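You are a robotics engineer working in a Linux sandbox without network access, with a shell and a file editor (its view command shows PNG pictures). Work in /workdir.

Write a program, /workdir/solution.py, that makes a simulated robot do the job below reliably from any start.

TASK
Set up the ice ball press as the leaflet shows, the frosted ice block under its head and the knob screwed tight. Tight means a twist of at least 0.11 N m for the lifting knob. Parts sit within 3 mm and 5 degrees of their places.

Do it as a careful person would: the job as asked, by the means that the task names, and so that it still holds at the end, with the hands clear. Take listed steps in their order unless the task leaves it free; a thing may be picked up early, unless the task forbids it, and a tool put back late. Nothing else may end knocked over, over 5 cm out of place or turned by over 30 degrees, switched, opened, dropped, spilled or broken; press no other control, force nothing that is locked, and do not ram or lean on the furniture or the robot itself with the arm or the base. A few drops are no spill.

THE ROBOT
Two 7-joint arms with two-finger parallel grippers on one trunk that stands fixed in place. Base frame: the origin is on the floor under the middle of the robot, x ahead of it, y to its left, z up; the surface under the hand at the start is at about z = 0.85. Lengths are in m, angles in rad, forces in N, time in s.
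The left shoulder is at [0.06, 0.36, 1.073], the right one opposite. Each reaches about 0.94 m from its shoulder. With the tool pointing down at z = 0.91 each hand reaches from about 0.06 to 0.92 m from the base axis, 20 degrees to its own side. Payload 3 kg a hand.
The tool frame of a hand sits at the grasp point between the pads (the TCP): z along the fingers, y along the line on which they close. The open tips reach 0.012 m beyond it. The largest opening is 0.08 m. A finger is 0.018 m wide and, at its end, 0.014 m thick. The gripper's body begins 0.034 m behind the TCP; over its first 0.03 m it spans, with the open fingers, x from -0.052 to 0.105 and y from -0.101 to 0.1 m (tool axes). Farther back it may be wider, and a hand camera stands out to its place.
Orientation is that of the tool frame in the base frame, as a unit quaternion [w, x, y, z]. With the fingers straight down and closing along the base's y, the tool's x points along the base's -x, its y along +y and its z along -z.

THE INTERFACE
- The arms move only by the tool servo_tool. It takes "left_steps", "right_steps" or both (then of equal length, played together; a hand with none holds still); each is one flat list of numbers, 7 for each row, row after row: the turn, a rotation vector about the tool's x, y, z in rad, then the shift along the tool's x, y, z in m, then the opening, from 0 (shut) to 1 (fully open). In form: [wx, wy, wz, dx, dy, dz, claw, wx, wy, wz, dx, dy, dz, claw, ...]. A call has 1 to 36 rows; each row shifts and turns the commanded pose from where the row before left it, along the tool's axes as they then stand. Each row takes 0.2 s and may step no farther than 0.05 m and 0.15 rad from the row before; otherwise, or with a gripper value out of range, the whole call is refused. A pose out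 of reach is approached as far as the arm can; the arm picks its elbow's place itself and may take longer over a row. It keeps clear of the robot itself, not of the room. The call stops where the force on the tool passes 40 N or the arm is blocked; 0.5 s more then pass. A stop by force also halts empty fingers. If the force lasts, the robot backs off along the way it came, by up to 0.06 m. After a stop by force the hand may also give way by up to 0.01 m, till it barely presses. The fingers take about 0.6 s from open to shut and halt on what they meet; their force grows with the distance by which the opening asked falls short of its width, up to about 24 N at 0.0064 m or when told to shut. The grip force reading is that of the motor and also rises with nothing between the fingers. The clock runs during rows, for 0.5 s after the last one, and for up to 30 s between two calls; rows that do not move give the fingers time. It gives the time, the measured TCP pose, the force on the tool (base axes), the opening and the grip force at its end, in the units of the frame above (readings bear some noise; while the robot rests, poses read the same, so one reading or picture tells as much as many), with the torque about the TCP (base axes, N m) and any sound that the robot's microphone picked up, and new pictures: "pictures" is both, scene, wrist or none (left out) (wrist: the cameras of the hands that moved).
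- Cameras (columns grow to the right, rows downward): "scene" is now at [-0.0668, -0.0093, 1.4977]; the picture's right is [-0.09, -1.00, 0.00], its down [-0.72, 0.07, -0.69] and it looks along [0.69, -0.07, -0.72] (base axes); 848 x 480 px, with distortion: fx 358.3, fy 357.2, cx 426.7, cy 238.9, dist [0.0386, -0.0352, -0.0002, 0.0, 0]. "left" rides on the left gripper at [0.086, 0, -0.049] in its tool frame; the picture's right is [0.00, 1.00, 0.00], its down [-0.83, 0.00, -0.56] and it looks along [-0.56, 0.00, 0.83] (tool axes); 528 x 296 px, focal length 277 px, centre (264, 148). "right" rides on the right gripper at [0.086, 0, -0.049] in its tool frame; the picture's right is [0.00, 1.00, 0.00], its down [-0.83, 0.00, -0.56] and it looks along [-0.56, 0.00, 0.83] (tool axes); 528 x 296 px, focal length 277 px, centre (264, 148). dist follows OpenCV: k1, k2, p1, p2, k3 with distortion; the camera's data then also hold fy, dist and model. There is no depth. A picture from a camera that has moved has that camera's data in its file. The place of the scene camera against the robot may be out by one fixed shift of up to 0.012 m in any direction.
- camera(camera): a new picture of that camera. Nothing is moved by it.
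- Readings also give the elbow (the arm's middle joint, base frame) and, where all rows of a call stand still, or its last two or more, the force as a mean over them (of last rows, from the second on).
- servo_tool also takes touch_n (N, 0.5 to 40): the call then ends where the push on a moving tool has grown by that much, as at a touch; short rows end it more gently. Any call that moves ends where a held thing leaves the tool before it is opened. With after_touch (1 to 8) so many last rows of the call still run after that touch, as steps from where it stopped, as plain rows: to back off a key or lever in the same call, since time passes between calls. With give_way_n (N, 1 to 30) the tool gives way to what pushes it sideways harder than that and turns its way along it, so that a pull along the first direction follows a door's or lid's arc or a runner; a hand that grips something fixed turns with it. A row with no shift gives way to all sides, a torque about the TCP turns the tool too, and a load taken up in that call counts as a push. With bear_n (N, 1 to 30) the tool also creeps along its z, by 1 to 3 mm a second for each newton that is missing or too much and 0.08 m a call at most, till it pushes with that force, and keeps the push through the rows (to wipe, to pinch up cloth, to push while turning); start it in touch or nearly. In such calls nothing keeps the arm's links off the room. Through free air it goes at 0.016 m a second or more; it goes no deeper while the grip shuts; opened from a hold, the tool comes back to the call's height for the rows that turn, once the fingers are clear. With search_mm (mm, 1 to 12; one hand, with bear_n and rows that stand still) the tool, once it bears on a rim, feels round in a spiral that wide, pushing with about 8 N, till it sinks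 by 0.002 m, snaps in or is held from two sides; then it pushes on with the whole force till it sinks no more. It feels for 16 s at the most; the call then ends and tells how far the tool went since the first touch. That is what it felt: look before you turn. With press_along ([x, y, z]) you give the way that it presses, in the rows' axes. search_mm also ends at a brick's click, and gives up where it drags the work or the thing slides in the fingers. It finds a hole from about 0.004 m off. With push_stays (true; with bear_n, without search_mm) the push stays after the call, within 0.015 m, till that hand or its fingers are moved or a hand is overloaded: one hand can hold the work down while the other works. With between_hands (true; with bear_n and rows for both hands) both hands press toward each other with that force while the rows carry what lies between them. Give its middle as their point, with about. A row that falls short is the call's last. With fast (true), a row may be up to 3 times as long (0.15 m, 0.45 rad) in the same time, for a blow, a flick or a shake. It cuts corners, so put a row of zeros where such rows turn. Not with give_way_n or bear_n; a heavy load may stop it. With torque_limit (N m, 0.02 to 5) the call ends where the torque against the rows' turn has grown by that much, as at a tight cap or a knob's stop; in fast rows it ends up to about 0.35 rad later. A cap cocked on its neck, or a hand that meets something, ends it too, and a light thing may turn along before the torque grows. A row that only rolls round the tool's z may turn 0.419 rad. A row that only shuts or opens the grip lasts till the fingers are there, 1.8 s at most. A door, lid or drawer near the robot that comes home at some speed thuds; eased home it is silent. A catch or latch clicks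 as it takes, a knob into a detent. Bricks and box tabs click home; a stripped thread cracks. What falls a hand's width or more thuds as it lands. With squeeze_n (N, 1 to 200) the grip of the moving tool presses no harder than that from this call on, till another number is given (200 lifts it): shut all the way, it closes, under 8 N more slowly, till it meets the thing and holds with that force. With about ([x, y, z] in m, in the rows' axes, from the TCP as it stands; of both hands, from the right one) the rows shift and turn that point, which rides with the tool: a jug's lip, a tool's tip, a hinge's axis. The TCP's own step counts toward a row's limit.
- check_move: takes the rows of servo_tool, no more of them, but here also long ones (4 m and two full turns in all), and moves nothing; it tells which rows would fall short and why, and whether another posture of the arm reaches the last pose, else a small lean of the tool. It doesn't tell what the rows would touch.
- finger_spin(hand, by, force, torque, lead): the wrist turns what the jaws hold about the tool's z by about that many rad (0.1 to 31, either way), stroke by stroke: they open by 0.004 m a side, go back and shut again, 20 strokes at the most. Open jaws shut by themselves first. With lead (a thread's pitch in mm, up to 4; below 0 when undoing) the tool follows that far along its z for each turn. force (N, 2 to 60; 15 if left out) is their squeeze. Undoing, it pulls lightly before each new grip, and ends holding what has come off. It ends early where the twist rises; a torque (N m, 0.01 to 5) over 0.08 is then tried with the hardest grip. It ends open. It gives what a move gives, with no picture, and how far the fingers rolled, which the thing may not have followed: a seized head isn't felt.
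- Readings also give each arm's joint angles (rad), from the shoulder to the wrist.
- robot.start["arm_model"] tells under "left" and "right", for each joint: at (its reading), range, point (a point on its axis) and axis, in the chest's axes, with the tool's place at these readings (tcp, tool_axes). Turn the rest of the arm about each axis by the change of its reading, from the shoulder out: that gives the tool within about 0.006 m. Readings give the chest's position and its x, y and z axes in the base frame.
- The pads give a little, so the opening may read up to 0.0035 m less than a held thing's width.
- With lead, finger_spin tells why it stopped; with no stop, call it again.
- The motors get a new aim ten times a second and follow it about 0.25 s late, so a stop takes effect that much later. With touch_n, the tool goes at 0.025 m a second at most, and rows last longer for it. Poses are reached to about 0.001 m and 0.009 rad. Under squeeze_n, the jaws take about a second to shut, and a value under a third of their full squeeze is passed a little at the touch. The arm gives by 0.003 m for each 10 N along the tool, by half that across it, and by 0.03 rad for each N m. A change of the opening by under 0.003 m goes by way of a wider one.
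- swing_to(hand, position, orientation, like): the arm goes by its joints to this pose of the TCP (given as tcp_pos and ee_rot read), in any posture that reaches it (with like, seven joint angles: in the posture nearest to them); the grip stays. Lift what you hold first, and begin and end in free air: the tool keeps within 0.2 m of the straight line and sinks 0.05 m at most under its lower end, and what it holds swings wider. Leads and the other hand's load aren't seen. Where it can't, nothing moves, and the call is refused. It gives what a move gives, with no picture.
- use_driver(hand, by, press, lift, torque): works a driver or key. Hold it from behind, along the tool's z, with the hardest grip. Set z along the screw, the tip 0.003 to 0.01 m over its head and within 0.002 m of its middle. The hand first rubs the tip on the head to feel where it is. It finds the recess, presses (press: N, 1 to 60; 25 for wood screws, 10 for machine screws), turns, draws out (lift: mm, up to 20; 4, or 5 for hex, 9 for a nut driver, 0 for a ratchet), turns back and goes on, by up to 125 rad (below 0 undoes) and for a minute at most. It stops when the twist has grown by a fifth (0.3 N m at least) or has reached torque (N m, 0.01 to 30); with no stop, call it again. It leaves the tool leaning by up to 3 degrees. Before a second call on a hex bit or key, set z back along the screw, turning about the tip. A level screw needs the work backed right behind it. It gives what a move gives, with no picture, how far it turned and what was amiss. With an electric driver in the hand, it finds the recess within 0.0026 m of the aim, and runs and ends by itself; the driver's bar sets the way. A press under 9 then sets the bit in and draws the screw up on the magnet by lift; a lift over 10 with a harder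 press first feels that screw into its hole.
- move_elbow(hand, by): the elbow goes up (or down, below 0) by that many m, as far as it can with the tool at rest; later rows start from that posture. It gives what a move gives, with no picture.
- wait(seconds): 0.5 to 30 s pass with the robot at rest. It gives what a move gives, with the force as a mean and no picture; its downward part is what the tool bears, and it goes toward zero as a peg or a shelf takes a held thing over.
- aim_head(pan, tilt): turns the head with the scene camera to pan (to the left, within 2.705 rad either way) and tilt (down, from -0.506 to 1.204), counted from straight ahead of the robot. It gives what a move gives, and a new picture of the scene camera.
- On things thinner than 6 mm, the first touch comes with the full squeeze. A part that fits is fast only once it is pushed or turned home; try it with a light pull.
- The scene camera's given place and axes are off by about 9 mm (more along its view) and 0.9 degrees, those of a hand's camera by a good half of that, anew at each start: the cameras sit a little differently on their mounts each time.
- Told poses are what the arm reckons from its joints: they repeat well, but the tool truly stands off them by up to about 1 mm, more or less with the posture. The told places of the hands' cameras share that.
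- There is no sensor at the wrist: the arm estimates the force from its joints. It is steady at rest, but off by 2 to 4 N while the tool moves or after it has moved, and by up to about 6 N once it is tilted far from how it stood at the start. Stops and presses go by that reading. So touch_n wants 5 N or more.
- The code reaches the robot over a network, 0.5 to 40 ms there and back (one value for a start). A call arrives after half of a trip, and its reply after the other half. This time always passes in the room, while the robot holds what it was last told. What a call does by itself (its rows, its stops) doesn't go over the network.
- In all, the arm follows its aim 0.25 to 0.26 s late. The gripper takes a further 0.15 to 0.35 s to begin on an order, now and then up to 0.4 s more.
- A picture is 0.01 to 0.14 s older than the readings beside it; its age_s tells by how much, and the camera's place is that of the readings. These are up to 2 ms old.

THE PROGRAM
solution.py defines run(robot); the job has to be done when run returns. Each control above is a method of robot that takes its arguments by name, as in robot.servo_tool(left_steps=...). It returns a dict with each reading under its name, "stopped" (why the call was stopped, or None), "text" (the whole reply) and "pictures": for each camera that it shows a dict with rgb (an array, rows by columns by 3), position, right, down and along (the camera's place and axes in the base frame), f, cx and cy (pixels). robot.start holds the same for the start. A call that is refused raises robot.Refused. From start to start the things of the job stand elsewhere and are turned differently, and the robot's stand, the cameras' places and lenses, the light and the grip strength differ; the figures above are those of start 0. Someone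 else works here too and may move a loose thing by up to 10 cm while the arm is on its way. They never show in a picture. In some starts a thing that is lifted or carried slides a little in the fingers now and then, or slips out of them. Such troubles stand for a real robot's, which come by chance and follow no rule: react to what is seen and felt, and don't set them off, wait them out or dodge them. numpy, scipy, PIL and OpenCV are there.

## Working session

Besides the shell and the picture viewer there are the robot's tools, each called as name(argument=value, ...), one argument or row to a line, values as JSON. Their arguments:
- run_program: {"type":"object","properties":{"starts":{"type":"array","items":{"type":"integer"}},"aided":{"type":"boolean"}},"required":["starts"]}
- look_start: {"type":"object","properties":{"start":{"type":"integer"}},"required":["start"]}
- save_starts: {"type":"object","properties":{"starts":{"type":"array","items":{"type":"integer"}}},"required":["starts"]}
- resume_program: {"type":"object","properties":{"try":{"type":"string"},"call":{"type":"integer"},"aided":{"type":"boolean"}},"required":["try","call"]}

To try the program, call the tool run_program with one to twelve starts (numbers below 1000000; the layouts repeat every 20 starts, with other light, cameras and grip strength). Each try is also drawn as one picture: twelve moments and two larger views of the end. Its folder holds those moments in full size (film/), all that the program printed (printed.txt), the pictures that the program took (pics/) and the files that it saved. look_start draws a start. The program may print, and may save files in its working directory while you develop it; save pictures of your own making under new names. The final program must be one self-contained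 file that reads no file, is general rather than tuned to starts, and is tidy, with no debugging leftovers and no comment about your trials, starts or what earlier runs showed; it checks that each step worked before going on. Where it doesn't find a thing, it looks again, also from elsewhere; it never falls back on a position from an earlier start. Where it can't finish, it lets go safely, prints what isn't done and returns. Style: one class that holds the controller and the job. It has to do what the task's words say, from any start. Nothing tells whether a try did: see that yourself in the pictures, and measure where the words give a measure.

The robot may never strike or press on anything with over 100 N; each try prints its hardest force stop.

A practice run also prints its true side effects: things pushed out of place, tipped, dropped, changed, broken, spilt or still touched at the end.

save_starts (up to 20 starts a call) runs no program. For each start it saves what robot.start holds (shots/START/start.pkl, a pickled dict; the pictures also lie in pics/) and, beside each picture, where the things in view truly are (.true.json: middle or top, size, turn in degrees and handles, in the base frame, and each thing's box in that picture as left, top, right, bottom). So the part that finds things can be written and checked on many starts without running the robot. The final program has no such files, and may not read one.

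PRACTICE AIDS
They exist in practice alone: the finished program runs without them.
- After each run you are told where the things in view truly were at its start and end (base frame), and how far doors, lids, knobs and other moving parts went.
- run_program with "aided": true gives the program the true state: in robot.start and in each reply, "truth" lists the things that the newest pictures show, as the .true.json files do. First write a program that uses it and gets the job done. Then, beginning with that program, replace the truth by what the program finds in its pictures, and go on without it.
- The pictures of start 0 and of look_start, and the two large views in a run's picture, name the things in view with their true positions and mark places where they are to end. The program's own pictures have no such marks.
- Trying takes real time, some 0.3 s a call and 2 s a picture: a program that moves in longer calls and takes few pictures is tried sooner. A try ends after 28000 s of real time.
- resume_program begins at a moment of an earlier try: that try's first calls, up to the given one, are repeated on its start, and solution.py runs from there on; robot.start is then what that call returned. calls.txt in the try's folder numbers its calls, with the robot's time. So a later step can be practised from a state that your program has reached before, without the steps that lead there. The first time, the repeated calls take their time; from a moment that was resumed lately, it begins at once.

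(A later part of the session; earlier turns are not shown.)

```bash
cd /workdir && cat p4_find.py; sed -n 1,280p p5_ctl.py
```

```text
# ---------------------------------------------------------------- finding things

def colour_mask(view, name, dark=0.5):
    """The pixels that have the colour of a thing."""
    gray, warm = (cv2.GaussianBlur(image, (0, 0), 0.8) for image in (view.gray, view.warm))
    ratio = warm / (gray + 0.01)
    if name in ("head", "leaflet"):
        return ratio > 0.78
    if name == "holder":
        return (ratio > 0.3) & (ratio < 0.78) & (gray > 0.2)
    if name == "ice":
        return (ratio < -0.055) & (gray > 0.6)
    return (gray < dark) & (ratio < 0.3)


def coloured_part(name):
    """The points that bound the part of a thing that has its colour."""
    form = SHAPES[name]
    return form.lines[1][0] if name == "leaflet" else form.solids[0].points


def outline_of(view, points):
    pixels = np.clip(project(view, points), -4000, 4000)
    return cv2.convexHull(pixels.round().astype(np.int32))


def colour_share(view, name, T):
    """How much of the picture inside a thing's outline has the thing's colour, allowing for glare."""
    def depth(points):
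        return np.linalg.norm(points.mean(0) - view.camera[:3, 3])

    own = placed(T, coloured_part(name))
    inside = cv2.fillConvexPoly(np.zeros(view.gray.shape, np.uint8), outline_of(view, own), 1)
    whole = inside.sum()
    for body, at in view.covers:
        if depth(placed(at, body.points)) < depth(own):
            cv2.fillConvexPoly(inside, outline_of(view, placed(at, body.points)), 0)
    return colour_mask(view, name, 0.75)[inside > 0].mean() if inside.sum() > 0.1 * whole else 1.0


def credit(view, name, T):
    """From 0 to 1, how well the picture shows the thing at pose T."""
    share, count = agreement(view, SHAPES[name], T)
    if count < 12 or (name != "rod" and colour_share(view, name, T) < 0.25):
        return 0.0
    return share


def resting_spread(view, name):
    """How freely a fit may shift and turn a thing that stands on the table."""
    if view.rough:
        return (0.01, 0.01, 0.01, 0.01, 0.01, 0.2)
    if name == "head":
        return (0.01, 0.01, 0.002, 0.03, 0.03, 0.2)
    return (0.01, 0.01, 0, 0, 0, 0 if name == "ice" else 0.2)


def refine(view, name, guess, radius, swing):
    """The pose of a standing thing within radius and swing of the guess, and its credit."""
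    form, period = SHAPES[name], SYMMETRY[name]
    swing = min(swing, period / 2)
    yaws = np.linspace(-swing, swing, 2 * int(np.ceil(swing / 0.13)) + 1)
    reaches = (14, 10, 6, 4, 2.5, 2.5) if view.rough else (6, 4, 2.5, 2.5)
    fits = [fit([view], form, start, resting_spread(view, name), reaches)
            for start in (slide_match(view, form, guess, radius, yaws), guess)]
    return max(((T, credit(view, name, T)) for T in fits), key=lambda pair: pair[1])


def search(view, name, table, allowed):
    """The best match for a standing thing among the allowed patches of its colour, or None."""
    mask = cv2.morphologyEx(colour_mask(view, name).astype(np.uint8), cv2.MORPH_OPEN, np.ones((2, 2)))
    _, _, stats, centres = cv2.connectedComponentsWithStats(mask)
    part = coloured_part(name)
    middle = (part.min(0) + part.max(0)) / 2
    best = (GOOD, None)
    for area, centre in zip(stats[1:, cv2.CC_STAT_AREA], centres[1:]):
        if area < 20:
            continue
        T = pose(on_level(view, centre, table + middle[2]), turn((0, 0, -np.pi / 2))) @ pose(-middle)
        pixels = project(view, placed(T, part)).astype(np.float32)
        if not allowed(T) or not 0.2 < area / (cv2.contourArea(cv2.convexHull(pixels)) + 1) < 3:
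            continue
        T, score = refine(view, name, T, 0.03, 0.3 if name == "leaflet" else np.pi)
        if score > best[0] and allowed(T):
            best = (score, T)
    return best[1]


def within_reach(T):
    return 0.2 < T[0, 3] < 1.1 and abs(T[1, 3]) < 0.6


def before_leaflet(view, leaflet, T):
    """Whether a pose lies on the work surface, rather than among the leaflet's drawings."""
    x, y, _ = placed(inverse(leaflet), T[:3, 3])
    drawn = behind(SHAPES["leaflet"].solids[0], leaflet, view.camera[:3, 3],
                   T[None, :3, 3] + 0.015 * UP, 0.0)[0]
    return abs(x) < 0.31 and -0.42 < y < 0.2 and not drawn


def fit_mount(sightings, table, height_spread):
    """The camera's error on its mount and the base's pose that explain all views of the base."""
    form, guess = SHAPES["base"], levelled(sightings[0][1], table)
    spread = np.array([0.005] * 3 + [0.01] * 3 + [0.02, 0.02, height_spread, 0, 0, 0.1])
    x = np.zeros(12)
    for first in (True, False, False):
        seen = []
        for view, T in sightings:
            if not first:
                view.camera, T = nudged(view.told, x[:6]), nudged(guess, x[6:])
            edges = visible_edges(view, form, T)
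            seen.append((view, edges, *find_edges(view, edges, T, 2.5)))

        def misses(x):
            return np.concatenate([
                misfit(view, edges, found, nudged(guess, x[6:]), nudged(view.told, x[:6]))
                for view, edges, found, _ in seen])

        x = solve(misses, np.concatenate([s[3] for s in seen]), x, spread, 10 if first else 1)
    if sorted(credit(view, "base", nudged(guess, x[6:])) for view, _ in sightings)[1] < 0.7:
        raise RuntimeError("the views of the base do not agree")
    return nudged(np.eye(4), x[:6]), nudged(guess, x[6:])


def foot_credit(view, name, T):
    """How well the picture bears out the edges round the foot of a held part."""
    edges = visible_edges(view, SHAPES[name], T, 1.5)
    found, weight = find_edges(view, edges, T, 2.5)
    good = (np.abs(misfit(view, edges, found, T)) < 1.2) & (weight > 0.2)
    low = edges.points[:, 2] < 0.002
    return good[low].mean() if low.sum() > 2 else 0.0


def in_fingers(view, name, grip, height_known):
    """The pose of a held part that has slid along the fingers or swung between them."""
    form = SHAPES[name]
    swings = np.arange(-0.2, 0.21, 0.01 if name == "rod" else 0.04)
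    farthest = CLOUDS[name][:, 2].max() - grip[2, 3] + TIP
    slides = [0.0] if height_known else np.arange(-0.006, farthest, 0.0007)
    sideways = [0.0] if name == "rod" else np.arange(-0.006, 0.0061, 0.0007)
    if name == "rod" and not height_known:
        swings = [0.0]
    poses = [nudged(view.tool, (0, 0, 0, 0, swing, 0)) @ inverse(grip) for swing in swings]
    shifts = np.array([(x, 0, z) for x in sideways for z in slides]) @ view.tool[:3, :3].T
    T = best_match([view], form, poses, shifts, 1.0)
    spread = (0 if name == "rod" else 0.001, 0.0003, 0 if height_known else 0.001, 0.002, 0.01, 0)
    return fit([view], form, T, spread, (3, 2.5), inverse(T) @ view.tool)


# ---------------------------------------------------------------- the robot and its job

HANDS = {"left": 1, "right": -1}
RODS = ("rod 1", "rod 2")
STEPS = (*RODS, "ice", "head", "knob")
TABLE = 0.85
REST = np.array([0.28, 0.35, 1.2])      # where the left hand waits; the right one opposite
TIGHTENING = 0.25        # N m, safely over the 0.11 that counts as tight
TROUBLES, REPEATS = 16, 4     # how many failed steps the job puts up with: in all, and alike
PROBES = ((0, 0), (0, 0), (0.0015, 0), (-0.0015, 0), (0, 0.0012), (0, -0.0012), (0.003, 0), (-0.003, 0))


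def kind(key):
    return key.split()[0]


def azimuth(hand, position):
    """The direction from a hand's shoulder to a point."""
    return np.arctan2(position[1] - 0.36 * HANDS[hand], position[0] - 0.06)


def wrist_turn(hand, T):
    """How far a hand pose turns the last joint from the middle of its range."""
    return wrapped(heading(T) - azimuth(hand, T[:3, 3]) + 0.78 * HANDS[hand])


def awkwardness(hand, T):
    """How far out a hand pose is for an arm, how near the resting other hand, and how near the wrist's limit."""
    reach = np.hypot(T[0, 3] - 0.06, T[1, 3] - 0.36 * HANDS[hand])
    to_other = apart(T, pose(REST * (1, -HANDS[hand], 1)))
    return (2 * reach + (max(reach - 0.72, 0) / 0.02) ** 2 + (max(0.25 - to_other, 0) / 0.02) ** 2
            + (max(abs(wrist_turn(hand, T)) - 2.2, 0) / 0.08) ** 2
            + 0.25 * wrapped(heading(T) + 0.3 * HANDS[hand]) ** 2)


def between(hand, a, b, share):
    """The hand pose part of the way from a to b, turning the way that the wrist can."""
    turns = [wrist_turn(hand, T) + azimuth(hand, T[:3, 3]) for T in (a, b)]
    swing = turns[1] - turns[0]
    unswung = pose(axes=turn((0, 0, -swing)) @ b[:3, :3])
    axes = turn((0, 0, share * swing)) @ a[:3, :3] @ turn(share * turn_between(a, unswung))
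    return pose(a[:3, 3] + share * (b[:3, 3] - a[:3, 3]), axes)


def aimed_at(point, yaw, pitch, distance):
    """The hand pose from which the hand's camera looks straight at a point."""
    T = hand_pose((0, 0, 0), yaw, pitch)
    lens = T @ CAMERA
    return shifted(T, point - distance * lens[:3, 2] - lens[:3, 3])


def depth_below(cloud, T):
    """How far points given in the tool's axes reach below the TCP."""
    return -(cloud @ T[2, :3]).min()


def righting_grasps(name, T, table):
    """Grasps of a fallen or hemmed-in part, with their costs and the pitch of the hand that sets it down.

    That pitch stands the part up or brings it a quarter turn nearer to that. At a higher cost
    it only lays the part flat, for one that leans.
    """
    middle, axis = placed(T, MIDDLES[name]), T[:3, 2]
    across, goal, either_end = np.cross(UP, axis), axis, name in ("rod", "ice")
    if name == "head" and abs(T[2, 1]) > 0.7:
        across, goal, either_end = axis, T[:3, 0], True
    elif name == "head" or abs(axis[2]) > 0.9:
        across = T[:3, 1]
        if axis[2] < -0.6 and not either_end:
            goal, either_end = T[:3, 0], True
    cloud = placed(T, CLOUDS[name])
    leaning = name == "rod" and abs(axis[2]) > 0.01
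    length, count = {"rod": (ROD_LENGTH / 2 - 0.007, 13), "head": (0.018, 7)}.get(name, (0.008, 5))
    for yaw in np.arctan2(-across[0], across[1]) + np.array([0, np.pi]):
        toward = hand_pose(middle, yaw)[:3, 0]
        up = -goal if either_end and goal @ toward < 0 else goal
        whole = np.arctan2(up @ toward, up[2])
        swings = [(whole - np.sign(whole) * (np.pi / 2 - RIGHTS_ITSELF[name]), 40.0)] if abs(whole) > 1 else []
        if not leaning:
            swings += [(whole - np.sign(whole) * share * RIGHTS_ITSELF[name], 3 * share) for share in (0, 0.5, 1)]
        for pitch, offset in lattice(np.arange(-0.55, 1.06, 0.1), np.linspace(-length, length, count)):
            grasp = hand_pose(middle + offset * (up if name == "rod" else toward), yaw, pitch)
            tips, body = depth_below(FINGER_CORNERS, grasp), depth_below(HAND_CORNERS, grasp)
            lowest = max(table + max(tips + 0.0007, body + 0.004), cloud[:, 2].max() - 0.024)
            lift = max(lowest - grasp[2, 3], 0) if name != "rod" else max(table + tips + 0.0007 - grasp[2, 3], 0.003)
            grasp = raised(grasp, lift)
            if (name != "head" and lift > tips - 0.0035) or grasp[2, 3] - body < table + 0.004:
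                continue
            held = placed(inverse(grasp), cloud)
            endings = []
            for swing, cost in swings:
                release = hand_pose(middle, yaw, pitch + swing)
                room = depth_below(held, release) - depth_below(HAND_CORNERS, release)
                if room > 0.004:
                    endings.append((cost + (max(0.015 - room, 0) / 0.005) ** 2, pitch + swing))
            if endings and gap(HAND_BOXES, np.eye(4), held) > 0.004:
                cost, ending = min(endings)
                yield cost + (20 if name == "rod" else 2) * pitch ** 2 + 3 * (offset / length) ** 2, grasp, ending


class IceBallPress:
    """The controller of both arms, and the steps of the job. A step that fails raises
    RuntimeError; the job then puts things in order and goes on from where it stands."""

    def __init__(self, robot):
        self.robot = robot
        self.reading = robot.start
        self.aim = {hand: self.tool(hand) for hand in HANDS}
        self.opening = {hand: FULL_OPENING for hand in HANDS}
        self.held = {hand: None for hand in HANDS}
        self.mount = {camera: np.eye(4) for camera in ("scene", *HANDS)}
        self.calibrated = False
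        self.table = TABLE
        self.surface = None      # the middle of the work surface's back edge
        self.things = {}         # the poses of all things whose place is known
        self.seated = {}         # for parts that sit in the holder or the base: in which
        self.last_seen = {}
        self.blocked = []        # hand poses on the way to which the hand met something
        self.tight = False

    # ------------------------------------------------------------ moving

    def tool(self, hand):
        w, x, y, z = self.reading[hand + "_ee_rot"]
        return pose(self.reading[hand + "_tcp_pos"], Rotation.from_quat([x, y, z, w]).as_matrix())

    def width(self, hand):
        return self.reading[hand + "_grip_width"]

    def rows(self, hand, poses):
        rows = []
        for a, b in zip([self.aim[hand]] + poses, poses):
            rows += [*turn_between(a, b), *placed(inverse(a), b[:3, 3]), self.opening[hand] / FULL_OPENING]
        return {hand + "_steps": [round(float(value), 7) for value in rows]}

    def in_reach(self, hand, *targets):
        poses = [self.aim[hand]]
        for T in targets:
            poses += [between(hand, poses[-1], T, 0.5), T]
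        return "every row is in reach" in self.robot.check_move(**self.rows(hand, poses[1:]))["text"]

    def servo(self, hand, poses, **options):
        """Takes the hand through the poses; tells why it was stopped, if it was."""
        for first in range(0, len(poses), 36):
            batch = poses[first:first + 36]
            self.reading = self.robot.servo_tool(**self.rows(hand, batch), **options)
            stopped, there = self.reading["stopped"], self.tool(hand)
            short = (np.linalg.norm(there[:3, 3] - batch[-1][:3, 3]) > 0.004
                     or np.linalg.norm(turn_between(there, batch[-1])) > 0.05)
            self.aim[hand] = there if stopped or short else batch[-1]
            self.check_hold(hand)
            if stopped or short:
                return stopped
        return None

    def move(self, hand, target, **options):
        """A straight move with a gentle start and stop."""
        start = self.aim[hand]
        distance = np.linalg.norm(target[:3, 3] - start[:3, 3])
        angle = 2 * np.linalg.norm(turn_between(start, between(hand, start, target, 0.5)))
        if "touch_n" in options:
            count = int(max(distance / 0.004, angle / 0.05)) + 1
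            shares = np.arange(1, count + 1) / count
        else:
            count = int(max(distance / (0.02 if self.held[hand] else 0.03), angle / 0.08)) + 1
            shares = np.arange(1, count + 1) / count
            shares = shares * shares * (3 - 2 * shares)
        return self.servo(hand, [between(hand, start, target, s) for s in shares], **options)

    def go(self, hand, target):
        """A move through free air, which has to arrive."""
        for _ in range(2):
            stopped = self.move(hand, target)
            if stopped:
                break
            if np.allclose(self.aim[hand], target, atol=0.006):
                return
        raise RuntimeError(f"the {hand} hand did not get through ({stopped})")

    def settle(self, hand, target, point=(0, 0, 0), tolerance=0.0004):
        """Trims the aim till a point of the tool stands where the target pose has it."""
        for _ in range(8):
            miss = placed(target, point) - placed(self.tool(hand), point)
            lean = turn_between(self.tool(hand), target)
            lean *= np.linalg.norm(lean) > 0.014
            if np.linalg.norm(miss[:2]) < tolerance and abs(miss[2]) < 0.001 and not lean.any():
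                return
            self.move(hand, shifted(self.aim[hand] @ pose(axes=turn(0.7 * lean)), 0.7 * miss))

    def close_in(self, hand, target):
        """Brings the open fingers round a thing, by touch."""
        for _ in range(2):
            if not self.move(hand, target, touch_n=7):
                return self.settle(hand, target)
            left = np.linalg.norm(self.tool(hand)[:3, 3] - target[:3, 3])
            self.go(hand, nudged(self.aim[hand], (0, 0, -0.001 if left < 0.003 else -0.008, 0, 0, 0)))
            if left < 0.003:
                return None
        self.blocked.append(target)
        raise RuntimeError(f"the {hand} hand met something on its way down")

    def set_jaws(self, hand, opening, squeeze=FIRM):
        self.opening[hand] = opening
        self.servo(hand, [self.aim[hand]] * 2, squeeze_n=squeeze)

    def check_hold(self, hand):
        load = self.held[hand]
        if load and (self.width(hand) < load.width - 0.005 or "left the tool" in (self.reading["stopped"] or "")):
            self.held[hand] = None
            self.last_seen[load.key] = self.tool(hand)
            raise RuntimeError(f"the {load.key} slipped out of the fingers")

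    def load_cloud(self, hand):
        load = self.held[hand]
        return placed(inverse(load.grip), CLOUDS[kind(load.key)])

    def clearances(self, hand, T, opening, skip=()):
        """The gaps between each thing and the hand, with its load, at pose T."""
        boxes = HAND_BOXES + finger_boxes(opening)
        if self.held[hand]:
            cloud = self.load_cloud(hand)
            boxes = boxes + [np.c_[cloud.min(0), cloud.max(0)]]
        return np.array([gap(boxes, T, placed(at, CLOUDS[kind(key)]))
                         for key, at in self.things.items() if key not in skip] or [1.0])

    def crowding(self, hand, T, opening, skip=()):
        """How near a hand pose comes to things, and to poses that proved to be blocked."""
        gaps = self.clearances(hand, T, opening, skip)
        blocked = sum(np.linalg.norm((T - other)[:3, 3]) < 0.008 and np.linalg.norm(turn_between(T, other)) < 0.25
                      for other in self.blocked)
        corners = placed(T, [(0, 0.1, -0.034), (0, -0.1, -0.034), (0.105, 0, -0.037), (0, 0, -0.3)])
        aside = np.maximum(np.abs(placed(inverse(self.surface), corners)[:, 0]) - 0.27, 0)
        low = corners[:, 2] < self.table + np.array([0.075, 0.075, 0.075, 0.29])
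        return (np.sum((np.maximum(0.02 - gaps, 0) / 0.004) ** 2) + 100 * (gaps.min() < 0) + 40 * blocked
                + aside[low] @ np.array([60, 60, 60, 300])[low])

    def strain(self, hand, T, opening, skip=()):
        return self.crowding(hand, T, opening, skip) + awkwardness(hand, T)

    def in_bounds(self, T):
        """Whether a hand pose keeps to the work surface, away from the counter and the wall."""
        aside = placed(inverse(self.surface) @ T, HAND_CORNERS)[:, 0]
        return -0.43 < aside.min() and aside.max() < 0.35

    def travel(self, hand, target):
        """Goes to a pose above the things: straight if the way is free, else over them."""
        start, opening = self.aim[hand], self.width(hand)
        needed = np.minimum(0.025, np.minimum(self.clearances(hand, start, opening),
                                              self.clearances(hand, target, opening)) - 0.002)

        def free(a, b):
            return all((self.clearances(hand, between(hand, a, b, share), opening) > needed).all()
                       for share in np.linspace(0, 1, int(apart(a, b) / 0.03) + 10))

        lowest = self.table + 0.13
        if self.held[hand]:
            lowest = self.table + 0.065 + max(depth_below(self.load_cloud(hand), T) for T in (start, target))
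        if apart(start, target) < 0.03 and np.linalg.norm(turn_between(start, target)[:2]) < 0.1:
            lowest = self.table
        # A steeply pitched hand would sweep the forearm round, so it turns with its fingers down.
        steep = (max(abs(pitch_of(start)), abs(pitch_of(target))) > 0.5
                 and abs(wrapped(heading(start) - heading(target))) > 0.5)
        for height in np.arange(lowest, lowest + 0.3, 0.02):
            a, b = (raised(T, max(height - T[2, 3], 0)) for T in (start, target))
            way = [a, unpitched(a), unpitched(b), b] if steep else [a, b]
            if all(map(free, way, way[1:])):
                break
        for T in way + [target]:
            if not np.allclose(T, self.aim[hand], atol=1e-4):
                self.go(hand, T)

    def elbow_aside(self, hand):
        """How far the elbow stands out from the shoulder."""
        return HANDS[hand] * self.reading[hand + "_elbow"][1] - 0.36

    def twisted(self, hand):
        """Whether the upper arm has rolled so far that drawing the hand back would swing the elbow out."""
        return abs(self.reading[hand + "_joint angles"][2]) > 0.85 or self.elbow_aside(hand) > 0.06
```

```bash
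cd /workdir && sed -n 281,540p p5_ctl.py
```

```text
    def untwist(self, hand, position):
        """Swings an arm that is well above the things back to a plain posture."""
        self.reading = self.robot.swing_to(hand=hand, position=list(position), orientation=[0, 0, 1, 0],
                                           like=self.robot.start[hand + "_joint angles"])
        self.aim[hand] = self.tool(hand)

    def park(self, hand):
        """Takes a hand up and aside, with the elbow straight behind the shoulder."""
        mirror = np.array([1, HANDS[hand], 1])
        rest, halfway = hand_pose(REST * mirror, 0), (0.38, 0.34, 1.17) * mirror
        if self.twisted(hand):
            self.move(hand, raised(self.aim[hand], REST[2] - self.aim[hand][2, 3]))
            self.untwist(hand, (0.55, 0.2, 1.22) * mirror)
        if apart(self.aim[hand], rest) > 0.02:
            self.travel(hand, hand_pose(halfway, 0))
            if abs(self.elbow_aside(hand)) > 0.025:
                self.untwist(hand, halfway)
            self.go(hand, rest)

    def make_room(self, hand):
        for other in HANDS:
            if other != hand or self.twisted(hand):
                self.park(other)

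    def hand_for(self, T, yaw=0.0):
        """Gets the hand ready that is best placed to look at a pose, or that turns best to a yaw."""
        hand = "left" if (-yaw or T[1, 3]) > 0 else "right"
        self.make_room(hand)
        self.set_jaws(hand, FULL_OPENING)
        return hand

    # ------------------------------------------------------------ looking

    def look(self, camera):
        self.reading = self.robot.wait(seconds=0.5)
        view = make_view(self.robot.camera(camera=camera)["pictures"][camera])
        view.hand = camera
        if camera in HANDS:
            self.check_hold(camera)
            view.tool = pose(self.tool(camera)[:3, 3], view.told[:3, :3] @ CAMERA[:3, :3].T)
            view.told, view.opening = view.tool @ CAMERA, self.width(camera)
        view.camera = view.told @ self.mount[camera]
        return view

    def look_at(self, hand, point, angles, distance):
        """Looks at a point from the most suitable of some (yaw, pitch), if there is room."""
        def cost(T, farther):
            eye = (T @ CAMERA)[:3, 3]
            hidden = sum(behind(body, at, eye, point[None] + 0.02 * (eye - point) / distance, 0.0)[0]
                         for key, at in self.things.items() if apart(at, pose(point)) > 0.04
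                         for body in SHAPES[kind(key)].solids)
            return self.strain(hand, T, FULL_OPENING) + 8 * hidden + 60 * farther

        options = [(aimed_at(point, yaw, pitch, distance + farther), farther)
                   for yaw, pitch in angles for farther in (0, 0.03, 0.06, 0.11)]
        options = [option for option in options if abs(wrist_turn(hand, option[0])) < 2.0]
        for T, _ in sorted(options, key=lambda option: cost(*option)):
            if self.in_bounds(T) and self.clearances(hand, T, FULL_OPENING).min() > 0.012 and self.in_reach(hand, T):
                self.travel(hand, T)
                return self.cover(self.look(hand))
        return None

    def cover(self, view, *wanted):
        """Notes in a view all that may hide the wanted things."""
        covering = dict(self.things)
        view.covers = []
        if view.hand in HANDS:
            view.covers = [(box(*sides), view.tool) for sides in finger_boxes(view.opening)]
            load = self.held[view.hand]
            if load:
                covering[load.key] = view.tool @ inverse(load.grip)
        view.covers += [(body, T) for key, T in covering.items() if key not in wanted
                        for body in SHAPES[kind(key)].solids]
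        return view

    def note(self, key, T):
        """Records where a thing stands; what sits in it goes along."""
        before = self.things.get(key)
        if before is not None and SYMMETRY[kind(key)]:
            twist = yaw_of(before) - yaw_of(T)
            T = T @ upright(0, 0, 0, twist - wrapped(twist, SYMMETRY[kind(key)]))
        for rider, support in self.seated.items():
            if support == key:
                self.things[rider] = T @ inverse(before) @ self.things[rider]
        self.things[key] = T

    def forget(self, key):
        self.seated.pop(key, None)
        if key in self.things:
            self.last_seen[key] = self.things.pop(key)

    def survey(self, names):
        """Finds standing things with the head's camera, with both hands out of the way."""
        for hand in HANDS:
            self.park(hand)
        names = list(names)
        for pan, tilt in ((None, None), (0.0, 0.85), (0.2, 0.75), (-0.2, 0.95)):
            if pan is not None:
                self.reading = self.robot.aim_head(pan=pan, tilt=tilt)
            view = self.look("scene")
            for name in list(names):
                if name == "leaflet":
                    T = search(view, name, self.table, within_reach)
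                elif "leaflet" in self.things:
                    T = self.search_surface(view, name)
                else:
                    break
                if T is not None:
                    self.note(name, T)
                    names.remove(name)
            if not names:
                break
        if set(names) - set(STEPS):
            raise RuntimeError("cannot find the " + ", ".join(names))
        return view

    def search_surface(self, view, name):
        return search(view, name, self.table, lambda T: before_leaflet(view, self.things["leaflet"], T))

    def sight(self, view, key, radius=0.012):
        """Measures a standing thing in a hand's picture, where it was or anywhere in view."""
        name, before = kind(key), self.things[key]
        T, score = refine(self.cover(view, key), name, before, radius, 0.15)
        if score < 0.8 and name != "rod" and key not in self.seated:
            view.covers = [(body, at) for body, at in view.covers if at is view.tool]
            nearby = slide_match(view, SHAPES[name], before, 0.11, np.linspace(-0.6, 0.6, 9))
            for guess in (nearby, self.search_surface(view, name)):
                if guess is not None and before_leaflet(view, self.things["leaflet"], guess):
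                    self.note(key, guess)
                    T, score = max((T, score), refine(self.cover(view, key), name, guess, radius, 0.15),
                                   key=lambda pair: pair[1])
                    self.note(key, before)
        if score >= GOOD:
            self.note(key, T)
        return score >= GOOD

    def inspect(self, name):
        """Measures the base or the holder from its long side; returns the picture."""
        for _ in range(3):
            T = self.things[name]
            angles = [(yaw_of(T) + side + bias, 0) for side in (np.pi / 2, -np.pi / 2) for bias in (0, 0.4, -0.4)]
            view = self.look_at(self.hand_for(T), placed(T, (0, 0, 0.07)), angles, 0.23)
            if not (view and self.sight(view, name)):
                self.survey([name])
            elif apart(T, self.things[name]) < 0.01:
                return view
        raise RuntimeError(f"cannot make out the {name}")

    def check_leaflet(self):
        """Measures the leaflet from near by; it stands loose, and a falling part may push it."""
        panel = self.things["leaflet"] @ PANEL
        angles = [(yaw_of(panel) + np.pi / 2 + bias, -0.1) for bias in (0, 0.3, -0.3)]
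        view = self.look_at(self.hand_for(panel), panel[:3, 3], angles, 0.28)
        if view:
            self.sight(view, "leaflet", 0.06)

    def calibrate(self, hand):
        """Finds how the hand's camera sits on its mount, from views round the press base."""
        self.make_room(hand)
        views = []
        for yaw, pitch, distance in ((0, 0, 0.25), (-0.8, 0, 0.185), (0, 0.25, 0.195),
                                     (0.3, -0.25, 0.205), (1.1, 0, 0.185)):
            point = placed(self.things["base"], (0, 0, 0.04))
            for farther in np.arange(0, 0.15, 0.01):
                T = aimed_at(point, -HANDS[hand] * yaw, pitch, distance + farther)
                if self.clearances(hand, T, FULL_OPENING).min() > (0.02 if views else 0.05):
                    break
            self.travel(hand, T)
            view = self.look(hand)
            view.rough = True
            before = self.things["base"]
            if self.sight(view, "base", 0.02 if views else 0.04) and credit(view, "base", self.things["base"]) > 0.75:
                views.append((self.cover(view, "base"), self.things["base"]))
                before = levelled(self.things["base"], self.table)
            self.note("base", before)
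        if len(views) < 4:
            raise RuntimeError("cannot make out the base from near by")
        self.mount[hand], base = fit_mount(views, self.table, 0.001 if hand == "left" else 0)
        self.table = base[2, 3]
        self.note("base", base)

    def take_stock(self):
        """Finds all things, and makes the cameras agree on where they are."""
        self.seated = {}
        view = self.survey(("leaflet", "base", "holder", "ice", "head", "knob"))
        seen = dict(self.things)
        for rod in RODS:
            self.things[rod], self.seated[rod] = self.sockets(rod)["holder"], "holder"
        self.calibrate("left")
        shift = self.things["base"][:3, 3] - seen.pop("base")[:3, 3]
        if np.linalg.norm(shift) > 0.045:
            raise RuntimeError("the base is not where it was first seen")
        self.mount["scene"] = inverse(view.told) @ shifted(view.camera, shift)
        for key, T in seen.items():
            if key not in self.seated:
                self.note(key, shifted(T, shift))
        self.surface = self.things["leaflet"]
        self.calibrate("right")
        self.check_leaflet()
        self.surface = levelled(self.things["leaflet"], self.table)
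        self.calibrated = True

    def locate(self, key):
        """Finds a lost part, however it has come to rest."""
        name = kind(key)
        for support in ("holder", "base") if name == "rod" else ():
            view = self.cover(self.inspect(support))
            socket = self.sockets(key)[support]
            if credit(view, name, in_socket([view], socket, PLAY[support])) > 0.55 and self.examine(key, socket):
                return
        self.check_leaflet()
        centre = self.surface @ pose((0, -0.16, 0))
        last = self.last_seen.get(key, centre)
        views, tried = [], []
        for pair in (((last, 0.0), (centre, 0.8)), ((centre, -0.8), (last, 2.2)), ((last, -2.2), (centre, 0.0))):
            for T, yaw in pair:
                angles = [(yaw + bias, 0.2) for bias in (0, 0.3, -0.3, 0.6, -0.6)]
                view = self.look_at(self.hand_for(T, yaw), levelled(T, self.table)[:3, 3], angles, 0.33)
                views += [view] if view else []
            for guess in suspects(views, name, self.surface, self.things["leaflet"]) if views else ():
                if not any(np.linalg.norm(placed(guess, MIDDLES[name]) - other) < 0.012 for other in tried):
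                    tried.append(placed(guess, MIDDLES[name]))
                    if self.examine(key, guess):
                        return
        raise RuntimeError(f"cannot find the {key}")

    def examine(self, key, guess):
        """Whether two near views find a part where it seems to be; if so, its pose is recorded."""
        name = kind(key)
        hand, point = self.hand_for(guess), placed(guess, MIDDLES[name])
        lying_rod = name == "rod" and tilt_of(guess) > 0.2
        yaws = heading(guess) + np.array([0.5, -0.5]) * np.pi if lying_rod else np.arange(-3, 3, 0.5)
        views = [self.look_at(hand, point, [(yaw + bias, 0.05) for yaw in yaws for bias in (0, 0.25, -0.25)], 0.21)]
        if not views[0]:
            return False
        yaw = heading(views[0].tool)
        angles = [(yaw + side, 0.05) for side in (1.1, -1.1, 1.5, -1.5, 1.9, -1.9) if not lying_rod]
        if lying_rod or name != "rod":
            angles += [(yaw, 0.7)] + [(yaw + np.pi + bias, pitch) for bias in (0, 0.4, -0.4) for pitch in (0.1, 0.4)]
        views.append(self.look_at(hand, point, angles, 0.21))
        if not views[1]:
            return False
        if name != "rod":
            T = resolve_part(views, name, guess)
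        elif lying_rod:
            T = fallen_rod(views, guess, self.table)
        else:
            T = standing_rod(views, guess, self.table, [pair for rod in RODS for pair in self.sockets(rod).items()])
        if T is None:
            return False
        self.things[key] = T
        for rod in RODS if name == "rod" and not lying_rod else ():
            for support, socket in self.sockets(rod).items():
                if apart(T, socket) < 0.004 and (support == "holder" or (rod == key and tilt_of(T) < 0.02)):
                    self.seated[key] = support
        return True
```

```bash
cd /workdir && cat p6_job.py; cat t18.py; cat t28.py
```

```text
    # ------------------------------------------------------------ taking and letting go

    def variants(self, name, T):
        """The poses that a part's symmetry makes equal to T."""
        step = SYMMETRY[name] or np.pi / 12
        return [T @ upright(0, 0, 0, yaw) for yaw in np.arange(0, 2 * np.pi - 0.01, step)]

    def plan_grasp(self, key, hands):
        """The best hand, variant of the part's pose, grip on that, and opening of the jaws.

        Where the part is hemmed in, the jaws open less, or they take the head higher up.
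        """
        name = kind(key)
        usual = GRIPS[name]
        heights = (usual.height, HEAD_HEIGHT + 0.003) if name == "head" else (usual.height,)
        options = [Record(hand=hand, at=T, grip=hand_pose((0, 0, height), 0), opening=opening)
                   for hand in hands for T in self.variants(name, self.things[key])
                   for height in heights for opening in (usual.opening, usual.width + 0.012)]
        return min(options, key=lambda option: (
            self.strain(option.hand, option.at @ option.grip, option.opening, skip=(key,))
            + 8 * (option.opening != usual.opening) + 20 * (option.grip[2, 3] != usual.height)))

    def reach_for(self, key):
        """Looks at a part from above till it is sure of its place, and goes down round it.

        Gives the hand and its grip, or None if there is no room for the hand.
        """
        name = kind(key)
        landmark = "holder" if self.seated.get(key) == "holder" else key
        plan = self.plan_grasp(key, HANDS)
        hand = plan.hand
        self.make_room(hand)
        for _ in range(6):
            before = plan
            if name != "rod" and key not in self.seated and self.clearances(
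                    hand, plan.at @ plan.grip, plan.opening, (key,)).min() < 0.001:
                return None
            self.set_jaws(hand, plan.opening)
            self.travel(hand, raised(plan.at @ plan.grip, 0.04 if name == "rod" else 0.07))
            if not self.sight(self.look(hand), landmark):
                self.forget(key)
                raise RuntimeError(f"the {key} is not where it was")
            plan = self.plan_grasp(key, [hand])
            if apart(before.at, plan.at) < 0.004 and abs(wrapped(yaw_of(before.at) - yaw_of(plan.at))) < 0.3:
                break
        else:
            raise RuntimeError(f"cannot get a steady sight of the {key}")
        if plan.opening != before.opening:
            self.set_jaws(hand, plan.opening)
        self.close_in(hand, plan.at @ plan.grip)
        view = self.cover(self.look(hand), key)
        seen = fit([view], SHAPES[name], plan.at, (0.002, 0.002, 0, 0, 0, 0.02))
        if credit(view, name, seen) < 0.5 or apart(seen, plan.at) > (0.008 if name == "rod" else 0.004):
            if name == "rod":
                self.forget(key)
            raise RuntimeError(f"the {key} is no longer between the fingers")
        plan.grip[::2, 3] = placed(inverse(plan.at), self.tool(hand)[:3, 3])[::2]
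        return hand, plan.grip

    def grasp(self, hand, key, grip, widths, squeeze=FIRM):
        """Shuts the jaws on a part that has to measure between two widths."""
        self.set_jaws(hand, 0.0, squeeze)
        self.forget(key)
        if not widths[0] < self.width(hand) < widths[1]:
            raise RuntimeError(f"the fingers missed the {key}")
        self.held[hand] = Record(key=key, grip=grip, width=self.width(hand), fallen=False)

    def let_go(self, hand):
        """Opens the fingers, notes where the part stays, and draws the hand up from it."""
        load, self.held[hand] = self.held[hand], None
        if load:
            self.things[load.key] = self.tool(hand) @ inverse(load.grip)
        self.set_jaws(hand, min(self.width(hand) + 0.02, FULL_OPENING))
        self.move(hand, raised(self.aim[hand], 0.07))

    def gauge(self, view, height_known=False):
        """Measures how the part sits in the fingers, where it may have slid."""
        load = self.held[view.hand]
        name = kind(load.key)
        self.cover(view, load.key)
        spread = (0, 0.0003, 0, 0.002, 0.01, 0) if name == "rod" else (0.0007, 0.0005, 0, 0, 0, 0.005)
        stayed = fit([view], SHAPES[name], view.tool @ inverse(load.grip), spread, (3, 2.5), load.grip)
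        slid = in_fingers(view, name, load.grip, height_known)
        merits = [foot_credit(view, name, T) + credit(view, name, T) for T in (stayed, slid)]
        if merits[1] > max(merits[0] + 0.25, 1.3):
            load.grip = inverse(slid) @ view.tool
        elif merits[0] > 1.3:
            load.grip = inverse(stayed) @ view.tool

    # ------------------------------------------------------------ putting things right

    def set_down(self, hand, pitch):
        """Puts the held part on a clear spot of the table, with the hand at this pitch."""
        height = depth_below(self.load_cloud(hand), hand_pose((0, 0, 0), 0, pitch))
        spots = placed(self.surface, lattice(np.arange(-0.18, 0.19, 0.03), np.arange(-0.25, -0.06, 0.03), [height]))
        others = np.vstack([placed(T, CLOUDS[kind(key)]) for key, T in self.things.items()])
        others = others[others[:, 2] < self.table + 0.08, :2]
        costs = [(max(0.09 - np.linalg.norm(others - spot[:2], axis=1).min(), 0) / 0.01) ** 2
                 + 8 * apart(pose(spot), self.aim[hand]) for spot in spots]
        options = [(costs[k], hand_pose(spots[k], yaw, pitch))
                   for k in np.argsort(costs)[:20] for yaw in np.arange(-3, 3.2, 0.4)]
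        options.sort(key=lambda option: option[0] + self.strain(hand, option[1], self.width(hand) + 0.02))
        for _, T in [option for option in options if self.in_bounds(option[1])][:120]:
            here, there = raised(self.aim[hand], 0.08), raised(T, 0.08)
            if self.in_reach(hand, here, unpitched(here), unpitched(there), there, T):
                break
        else:
            raise RuntimeError(f"there is no place to put the {self.held[hand].key} down")
        self.travel(hand, raised(T, 0.015))
        self.settle(hand, raised(T, 0.015), tolerance=0.003)
        self.move(hand, raised(self.aim[hand], -0.025), touch_n=5)
        self.let_go(hand)

    def stand_up(self, key):
        """Takes a fallen or hemmed-in part to a clear spot, and turns it towards standing."""
        name, T = kind(key), self.things[key]
        options = []
        for cost, grasp, pitch in righting_grasps(name, T, self.table):
            extent = np.ptp(placed(inverse(grasp) @ T, CLOUDS[name])[:, 1])
            for opening in np.unique(np.minimum(extent + np.array([0.026, 0.018, 0.01]), FULL_OPENING)):
                crowding = self.crowding("left", grasp, opening, (key,)) - 500 * opening
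                options += [(cost + crowding + awkwardness(hand, grasp), hand, grasp, pitch, opening, extent)
                            for hand in HANDS]
        for _, hand, grasp, pitch, opening, extent in sorted(options, key=lambda option: option[0])[:40]:
            back = nudged(grasp, (0, 0, -0.06, 0, 0, 0))
            self.make_room(hand)
            if self.in_bounds(back) and self.in_reach(hand, unpitched(raised(back, 0.08)), back, grasp):
                break
        else:
            self.forget(key)
            raise RuntimeError(f"cannot get at the {key}")
        self.set_jaws(hand, opening)
        self.travel(hand, back)
        self.forget(key)
        self.close_in(hand, grasp)
        there = self.tool(hand)
        self.grasp(hand, key, inverse(T) @ there, (0.65 * extent, extent + 0.004))
        self.held[hand].fallen = True
        self.go(hand, raised(self.aim[hand], 0.03))
        self.set_down(hand, pitch + pitch_of(there) - pitch_of(grasp))
        left = self.things[key]
        if name in ("rod", "ice") and tilt_of(left) > np.pi / 2:
            left = left @ pose(2 * MIDDLES[name], turn((np.pi, 0, 0)))
        self.things[key] = levelled(left, self.table)
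        if tilt_of(left) > 0.4:
            self.forget(key)

    def put_in_order(self):
        """After a failed step: frees the hands, and checks what has been built so far."""
        for hand in HANDS:
            self.aim[hand] = self.tool(hand)
            load = self.held[hand]
            if load:
                self.go(hand, raised(self.aim[hand], 0.06))
                upright_pitch = pitch_of(load.grip)
                self.set_down(hand, pitch_of(self.aim[hand]) if load.fallen else upright_pitch)
                self.forget(load.key)
            elif self.aim[hand][2, 3] < self.table + 0.2:
                self.let_go(hand)
            else:
                self.set_jaws(hand, FULL_OPENING)
        if self.calibrated:
            view = self.inspect("base")
            done = [key for key in STEPS if self.seated.get(key) == "base"]
            for key in STEPS[3:] if "head" in done else STEPS[:len(done) + 1]:
                lost = key not in self.things and kind(key) != "rod"
                if (key in done or lost) and not self.in_place(view, key):
                    self.forget(key)

    # ------------------------------------------------------------ the steps of the leaflet

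    def sockets(self, rod):
        """The poses of a rod in the holder and in the base."""
        side = 1 if rod == "rod 1" else -1
        return {"holder": self.things["holder"] @ pose((side * HOLDER_SPAN, 0, HOLDER_FOOT)),
                "base": self.things["base"] @ pose((side * HOLE_SPAN, 0, HOLE_FOOT))}

    def seat_of(self, key):
        """Where a part belongs, and how far above that it first meets the press."""
        base = self.things["base"]
        head = SEAT + ICE_HEIGHT - HEAD_RECESS
        if key == "ice":
            return base @ pose((0, 0, SEAT)), BLOCK_TOP - SEAT
        if key == "head":
            return base @ pose((0, 0, head)), HOLE_FOOT + ROD_LENGTH - head
        if key == "knob":
            x, y, _ = placed(self.things["head"], (0, 0, HEAD_HEIGHT))
            return upright(x, y, base[2, 3] + head + HEAD_HEIGHT, yaw_of(base)), STUD_TOP - HEAD_HEIGHT
        return self.sockets(key)["base"], BLOCK_TOP - HOLE_FOOT

    def in_place(self, view, key):
        """Whether a picture shows a part in its seat; if so, that is recorded."""
        if key == "knob" and self.seated.get("head") != "base":
            return False
        name, seat = kind(key), self.seat_of(key)[0]
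        self.cover(view, key)
        if name == "rod":
            T = in_socket([view], seat, PLAY["base"])
        else:
            heights = np.arange(0, 0.011, 0.001) if name == "knob" else [0.0]
            yaws = np.linspace(-0.2, 0.2, 5) if name == "knob" else np.linspace(-0.08, 0.08, 5)
            line = np.linspace(-0.002, 0.002, 5)
            T = best_match([view], SHAPES[name], [seat @ upright(0, 0, 0, yaw) for yaw in yaws],
                           lattice(line, line, heights), 1.0)
        T = fit([view], SHAPES[name], T, (0.001, 0.001, 0.002, 0.01, 0.01, 0.05 * bool(SYMMETRY[name])), (4, 2.5, 2.5))
        rise = T[2, 3] - seat[2, 3]
        if credit(view, name, T) < GOOD or apart(T, seat) > 0.004 or rise > (0.012 if name == "knob" else 0.0025):
            return False
        if name == "head":
            T = fit([view], SHAPES[name], levelled(T, seat[2, 3]), (0.002, 0.002, 0, 0, 0, 0.05), (4, 2.5))
        self.things[key], self.seated[key] = T if SYMMETRY[name] else seat, "base"
        return True

    def over_seat(self, hand, height, yaw):
        """The hand pose that holds its part this high above the part's seat."""
        load = self.held[hand]
        return self.seat_of(load.key)[0] @ upright(0, 0, height, yaw) @ load.grip

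    def hover(self, hand, height, yaw, height_known):
        """Holds the part over its seat till the press is seen to stay put, and measures the part."""
        landmark = "head" if self.held[hand].key == "knob" else "base"
        for _ in range(4):
            before = self.things[landmark]
            self.travel(hand, self.over_seat(hand, height, yaw))
            view = self.look(hand)
            if not (self.sight(view, landmark) or self.sight(view, "base")):
                break
            self.gauge(view, height_known)
            if apart(before, self.things[landmark]) < 0.004:
                return
        raise RuntimeError("cannot make out the press")

    def lower(self, hand, depth):
        """Lowers the held part by touch; tells how far above its seat it stopped, if it did."""
        load = self.held[hand]
        if not self.move(hand, raised(self.aim[hand], -depth), touch_n=6):
            return np.inf
        return (self.tool(hand) @ inverse(load.grip))[2, 3] - self.seat_of(load.key)[0][2, 3]

    def wiggle(self, hand):
        """Works a part that has caught on a chamfer a little way in, and eases off again."""
        start = self.aim[hand]
        angles = np.linspace(0.8, 4 * np.pi, 16)
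        radii = 0.0012 * np.sin(angles / 4)
        shifts = np.c_[radii * np.cos(angles), radii * np.sin(angles), -np.minimum(0.0007 * angles, 0.005)]
        self.servo(hand, [shifted(start, shift) for shift in shifts] + [raised(start, -0.002)])

    def insert(self, hand):
        """Carries the held part over its place and lowers it till it sits."""
        load = self.held[hand]
        name, entry = kind(load.key), self.seat_of(load.key)[1]
        clear = 0.115 if name == "ice" else entry + 0.028
        highest = {"rod": 0.01, "ice": 0.0016, "head": 0.0025, "knob": 0.0095}[name]
        yaw = min((0, np.pi) if name in ("ice", "head") else (np.pi / 2, -np.pi / 2),
                  key=lambda yaw: self.strain(hand, self.over_seat(hand, entry + 0.1, yaw), self.width(hand)))
        stood_on_top = False
        for attempt, probe in enumerate(PROBES):
            self.hover(hand, clear, yaw, stood_on_top)
            if name == "ice":
                self.go(hand, self.over_seat(hand, 0.1, yaw))
            target = nudged(self.over_seat(hand, entry + 0.005, yaw), (*probe, 0, 0, 0, 0))
            self.go(hand, target)
            self.set_jaws(hand, 0.0)
            self.settle(hand, target, inverse(load.grip)[:3, 3])
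            first = height = self.lower(hand, entry + 0.017 + 0.002 * attempt)
            if highest < height < entry + 0.002 and name in ("rod", "head"):
                self.wiggle(hand)
                height = self.lower(hand, entry + 0.014)
            if highest < height < entry + 0.004 and (name == "knob" or name == "head" and attempt):
                self.servo(hand, [self.aim[hand]] * 2, bear_n=8, search_mm=3)
                self.aim[hand] = self.tool(hand)
                height = self.lower(hand, entry + 0.01)
            if height < highest or (name == "knob" and height < first - 0.0025 < entry + 0.002):
                return
            stood_on_top = name in ("rod", "head") and entry - 0.006 < first < entry + 0.02
            if stood_on_top:
                load.grip = raised(load.grip, height - np.clip(first, entry - 0.002, entry))
            self.go(hand, self.over_seat(hand, clear, yaw))
        raise RuntimeError(f"the {load.key} does not go in")

    def screw_down(self, hand):
        """Turns the knob that rests on its stud till the twist says that it is tight."""
        self.held[hand] = None
        seat = self.things["knob"] = self.seat_of("knob")[0]
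        round_knob = (*self.tool(hand)[:2, 3], seat[2, 3] + GRIPS["knob"].height + 0.001)
        for _ in range(6):
            self.reading = self.robot.finger_spin(hand=hand, by=18, lead=THREAD_PITCH, torque=TIGHTENING)
            self.aim[hand], self.opening[hand] = self.tool(hand), min(self.width(hand), FULL_OPENING)
            stopped = self.reading["stopped"] or ""
            if stopped:
                break
            # Stroke by stroke the hand creeps off the knob.
            self.move(hand, hand_pose(round_knob, heading(self.aim[hand])), touch_n=7)
        self.let_go(hand)
        view = self.look(hand)
        if not (self.in_place(view, "head") and self.in_place(view, "knob")):
            self.forget("knob")
            raise RuntimeError("the knob is not on its stud")
        gap_left = self.things["knob"][2, 3] - seat[2, 3]
        self.tight = gap_left < 0.003 and ("rose to the torque" in stopped or "too hard" in stopped)
        if not self.tight:
            raise RuntimeError("the knob is not tight yet")

    def fit_part(self, key):
        """One step: takes a part from wherever it is and puts it in its place."""
        name = kind(key)
        for _ in range(5):
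            if key not in self.things:
                self.locate(key)
            if self.seated.get(key) == "base":
                return None
            ready = tilt_of(self.things[key]) < (0.15 if name == "head" else 0.4) and self.reach_for(key)
            if ready:
                break
            self.stand_up(key)
        else:
            raise RuntimeError(f"the {key} does not stay standing")
        hand, grip = ready
        self.grasp(hand, key, grip, GRIPS[name].width + np.array([-0.003, 0.003]), GRIPS[name].squeeze)
        self.go(hand, raised(self.aim[hand], 0.04 if name == "rod" else 0.02))
        self.insert(hand)
        if key == "knob":
            return self.screw_down(hand)
        self.let_go(hand)
        if not self.in_place(self.look(hand), key):
            self.forget(key)
            raise RuntimeError(f"the {key} is not in its place")
        return None

    def square_head(self):
        """Tightening drags the head round in its play; this sets it straight again."""
        grip = hand_pose((0, 0, HEAD_HEIGHT + 0.003), 0)
        for attempt in range(4):
            seat, head = self.seat_of("head")[0], self.things["head"]
            twist = wrapped(yaw_of(head) - yaw_of(seat), np.pi)
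            if attempt and abs(twist) < 0.04 and apart(head, seat) < 0.0015:
                return
            if attempt:
                hand, T = min(((hand, T) for hand in HANDS for T in self.variants("head", head)),
                              key=lambda option: self.strain(option[0], option[1] @ grip, FULL_OPENING, self.seated))
                self.make_room(hand)
                self.set_jaws(hand, FULL_OPENING)
                self.travel(hand, raised(T @ grip, 0.06))
                self.close_in(hand, T @ grip)
                self.set_jaws(hand, 0.0)
                back = shifted(T @ upright(0, 0, 0, -1.25 * twist), (seat - head)[:3, 3])
                self.move(hand, back @ grip, touch_n=15)
                self.let_go(hand)
            view = self.inspect("base")
            if not (self.in_place(view, "head") and self.in_place(view, "knob")):
                raise RuntimeError("the press does not look as it should")

    def work(self):
        if not self.calibrated:
            self.take_stock()
        for key in STEPS:
            if self.seated.get(key) != "base":
                self.fit_part(key)
        if not self.tight:
            self.screw_down(self.reach_for("knob")[0])
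        self.square_head()
        for hand in HANDS:
            self.park(hand)

    def give_up(self):
        """Lets go safely and tells what is left to do."""
        try:
            self.put_in_order()
            for hand in HANDS:
                self.park(hand)
        except (RuntimeError, self.robot.Refused) as trouble:
            print("Trouble:", trouble)
        left = [f"the {key} is not in place" for key in STEPS if self.seated.get(key) != "base"]
        left += ["the knob is not tight"] * (not self.tight)
        print("Not done:", "; ".join(left) or "the last check of the press")

    def run(self):
        troubles = []
        while len(troubles) < TROUBLES and all(troubles.count(text) < REPEATS for text in troubles):
            try:
                if troubles:
                    self.put_in_order()
                self.work()
                print("The press is set up and the knob is tight.")
                return
            except (RuntimeError, self.robot.Refused) as trouble:
                print("Trouble:", trouble)
                troubles.append(str(trouble).split(" (")[0])
        self.give_up()


def run(robot):
    IceBallPress(robot).run()
exec(open('/workdir/show.py').read()); exec(open('p5_ctl.py').read()+open('p6_job.py').read())
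def ctl(l):
    c=IceBallPress.__new__(IceBallPress); c.things=dict(l['things']); c.table=c.things['base'][2,3]; c.held={h:None for h in HANDS}; c.spurned=[]; return c
if __name__=='__main__' and sys.argv[0].endswith('t18.py'):
    L=load('25:2'); l=L[17]; c=ctl(l); T=l['fits'][0][1]
    t0=time.time(); G=sorted(righting_grasps('rod',T,c.table),key=lambda o:o[0]); ch={}
    for o in G: ch.setdefault(o[1].tobytes(),o)
    O=sorted([(cost+c.strain(h,g,op)-500*op,h,g,p,op) for cost,g,p in ch.values() for h in HANDS for op in (.036,.028,.02)],key=lambda o:o[0]); print(len(O),time.time()-t0)
    for o in O[:40:6]:
        g=o[2]; print('%.1f'%o[0],o[1],'yaw %.2f p %.2f->%.2f'%(heading(g),pitch_of(g),o[3]),o[4],g[:3,3],c.clearances(o[1],g,o[4]).min().round(4),placed(inverse(c.things['leaflet'])@nudged(g,(0,0,-.06,0,0,0)),HAND_CORNERS)[:,0].min().round(3))
exec(open('/workdir/t18.py').read())
L=load('37:43')
for pair in ((38,39),(28,29),(51,52),(59,60),(87,88)):
    c=ctl(L[pair[1]]); views=[view_of(L[i],['rod 2']) for i in pair]; t0=time.time()
    so=[p for r in RODS for p in c.sockets(r).items()]
    T=standing_rod(views,L[pair[0]]['guess'],c.table,so)
    print(pair,T is not None and ((placed(T,MIDDLES['rod'])*1000).round(1),np.degrees(tilt_of(T)).round(1),[round(credit(v,'rod',T),2) for v in views]),'%.1fs'%(time.time()-t0))
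for i in (19,37,20,18):
    c=ctl(L[i]); v=view_of(L[i],['rod 2'])
    for n,T in L[i]['fits']: c.things[n]=T
    sup='holder' if i in(19,37) else 'base'
    print(i,[round(credit(v,'rod',in_socket([v],c.sockets(r)[sup],PLAY[sup])),2) for r in RODS])
```

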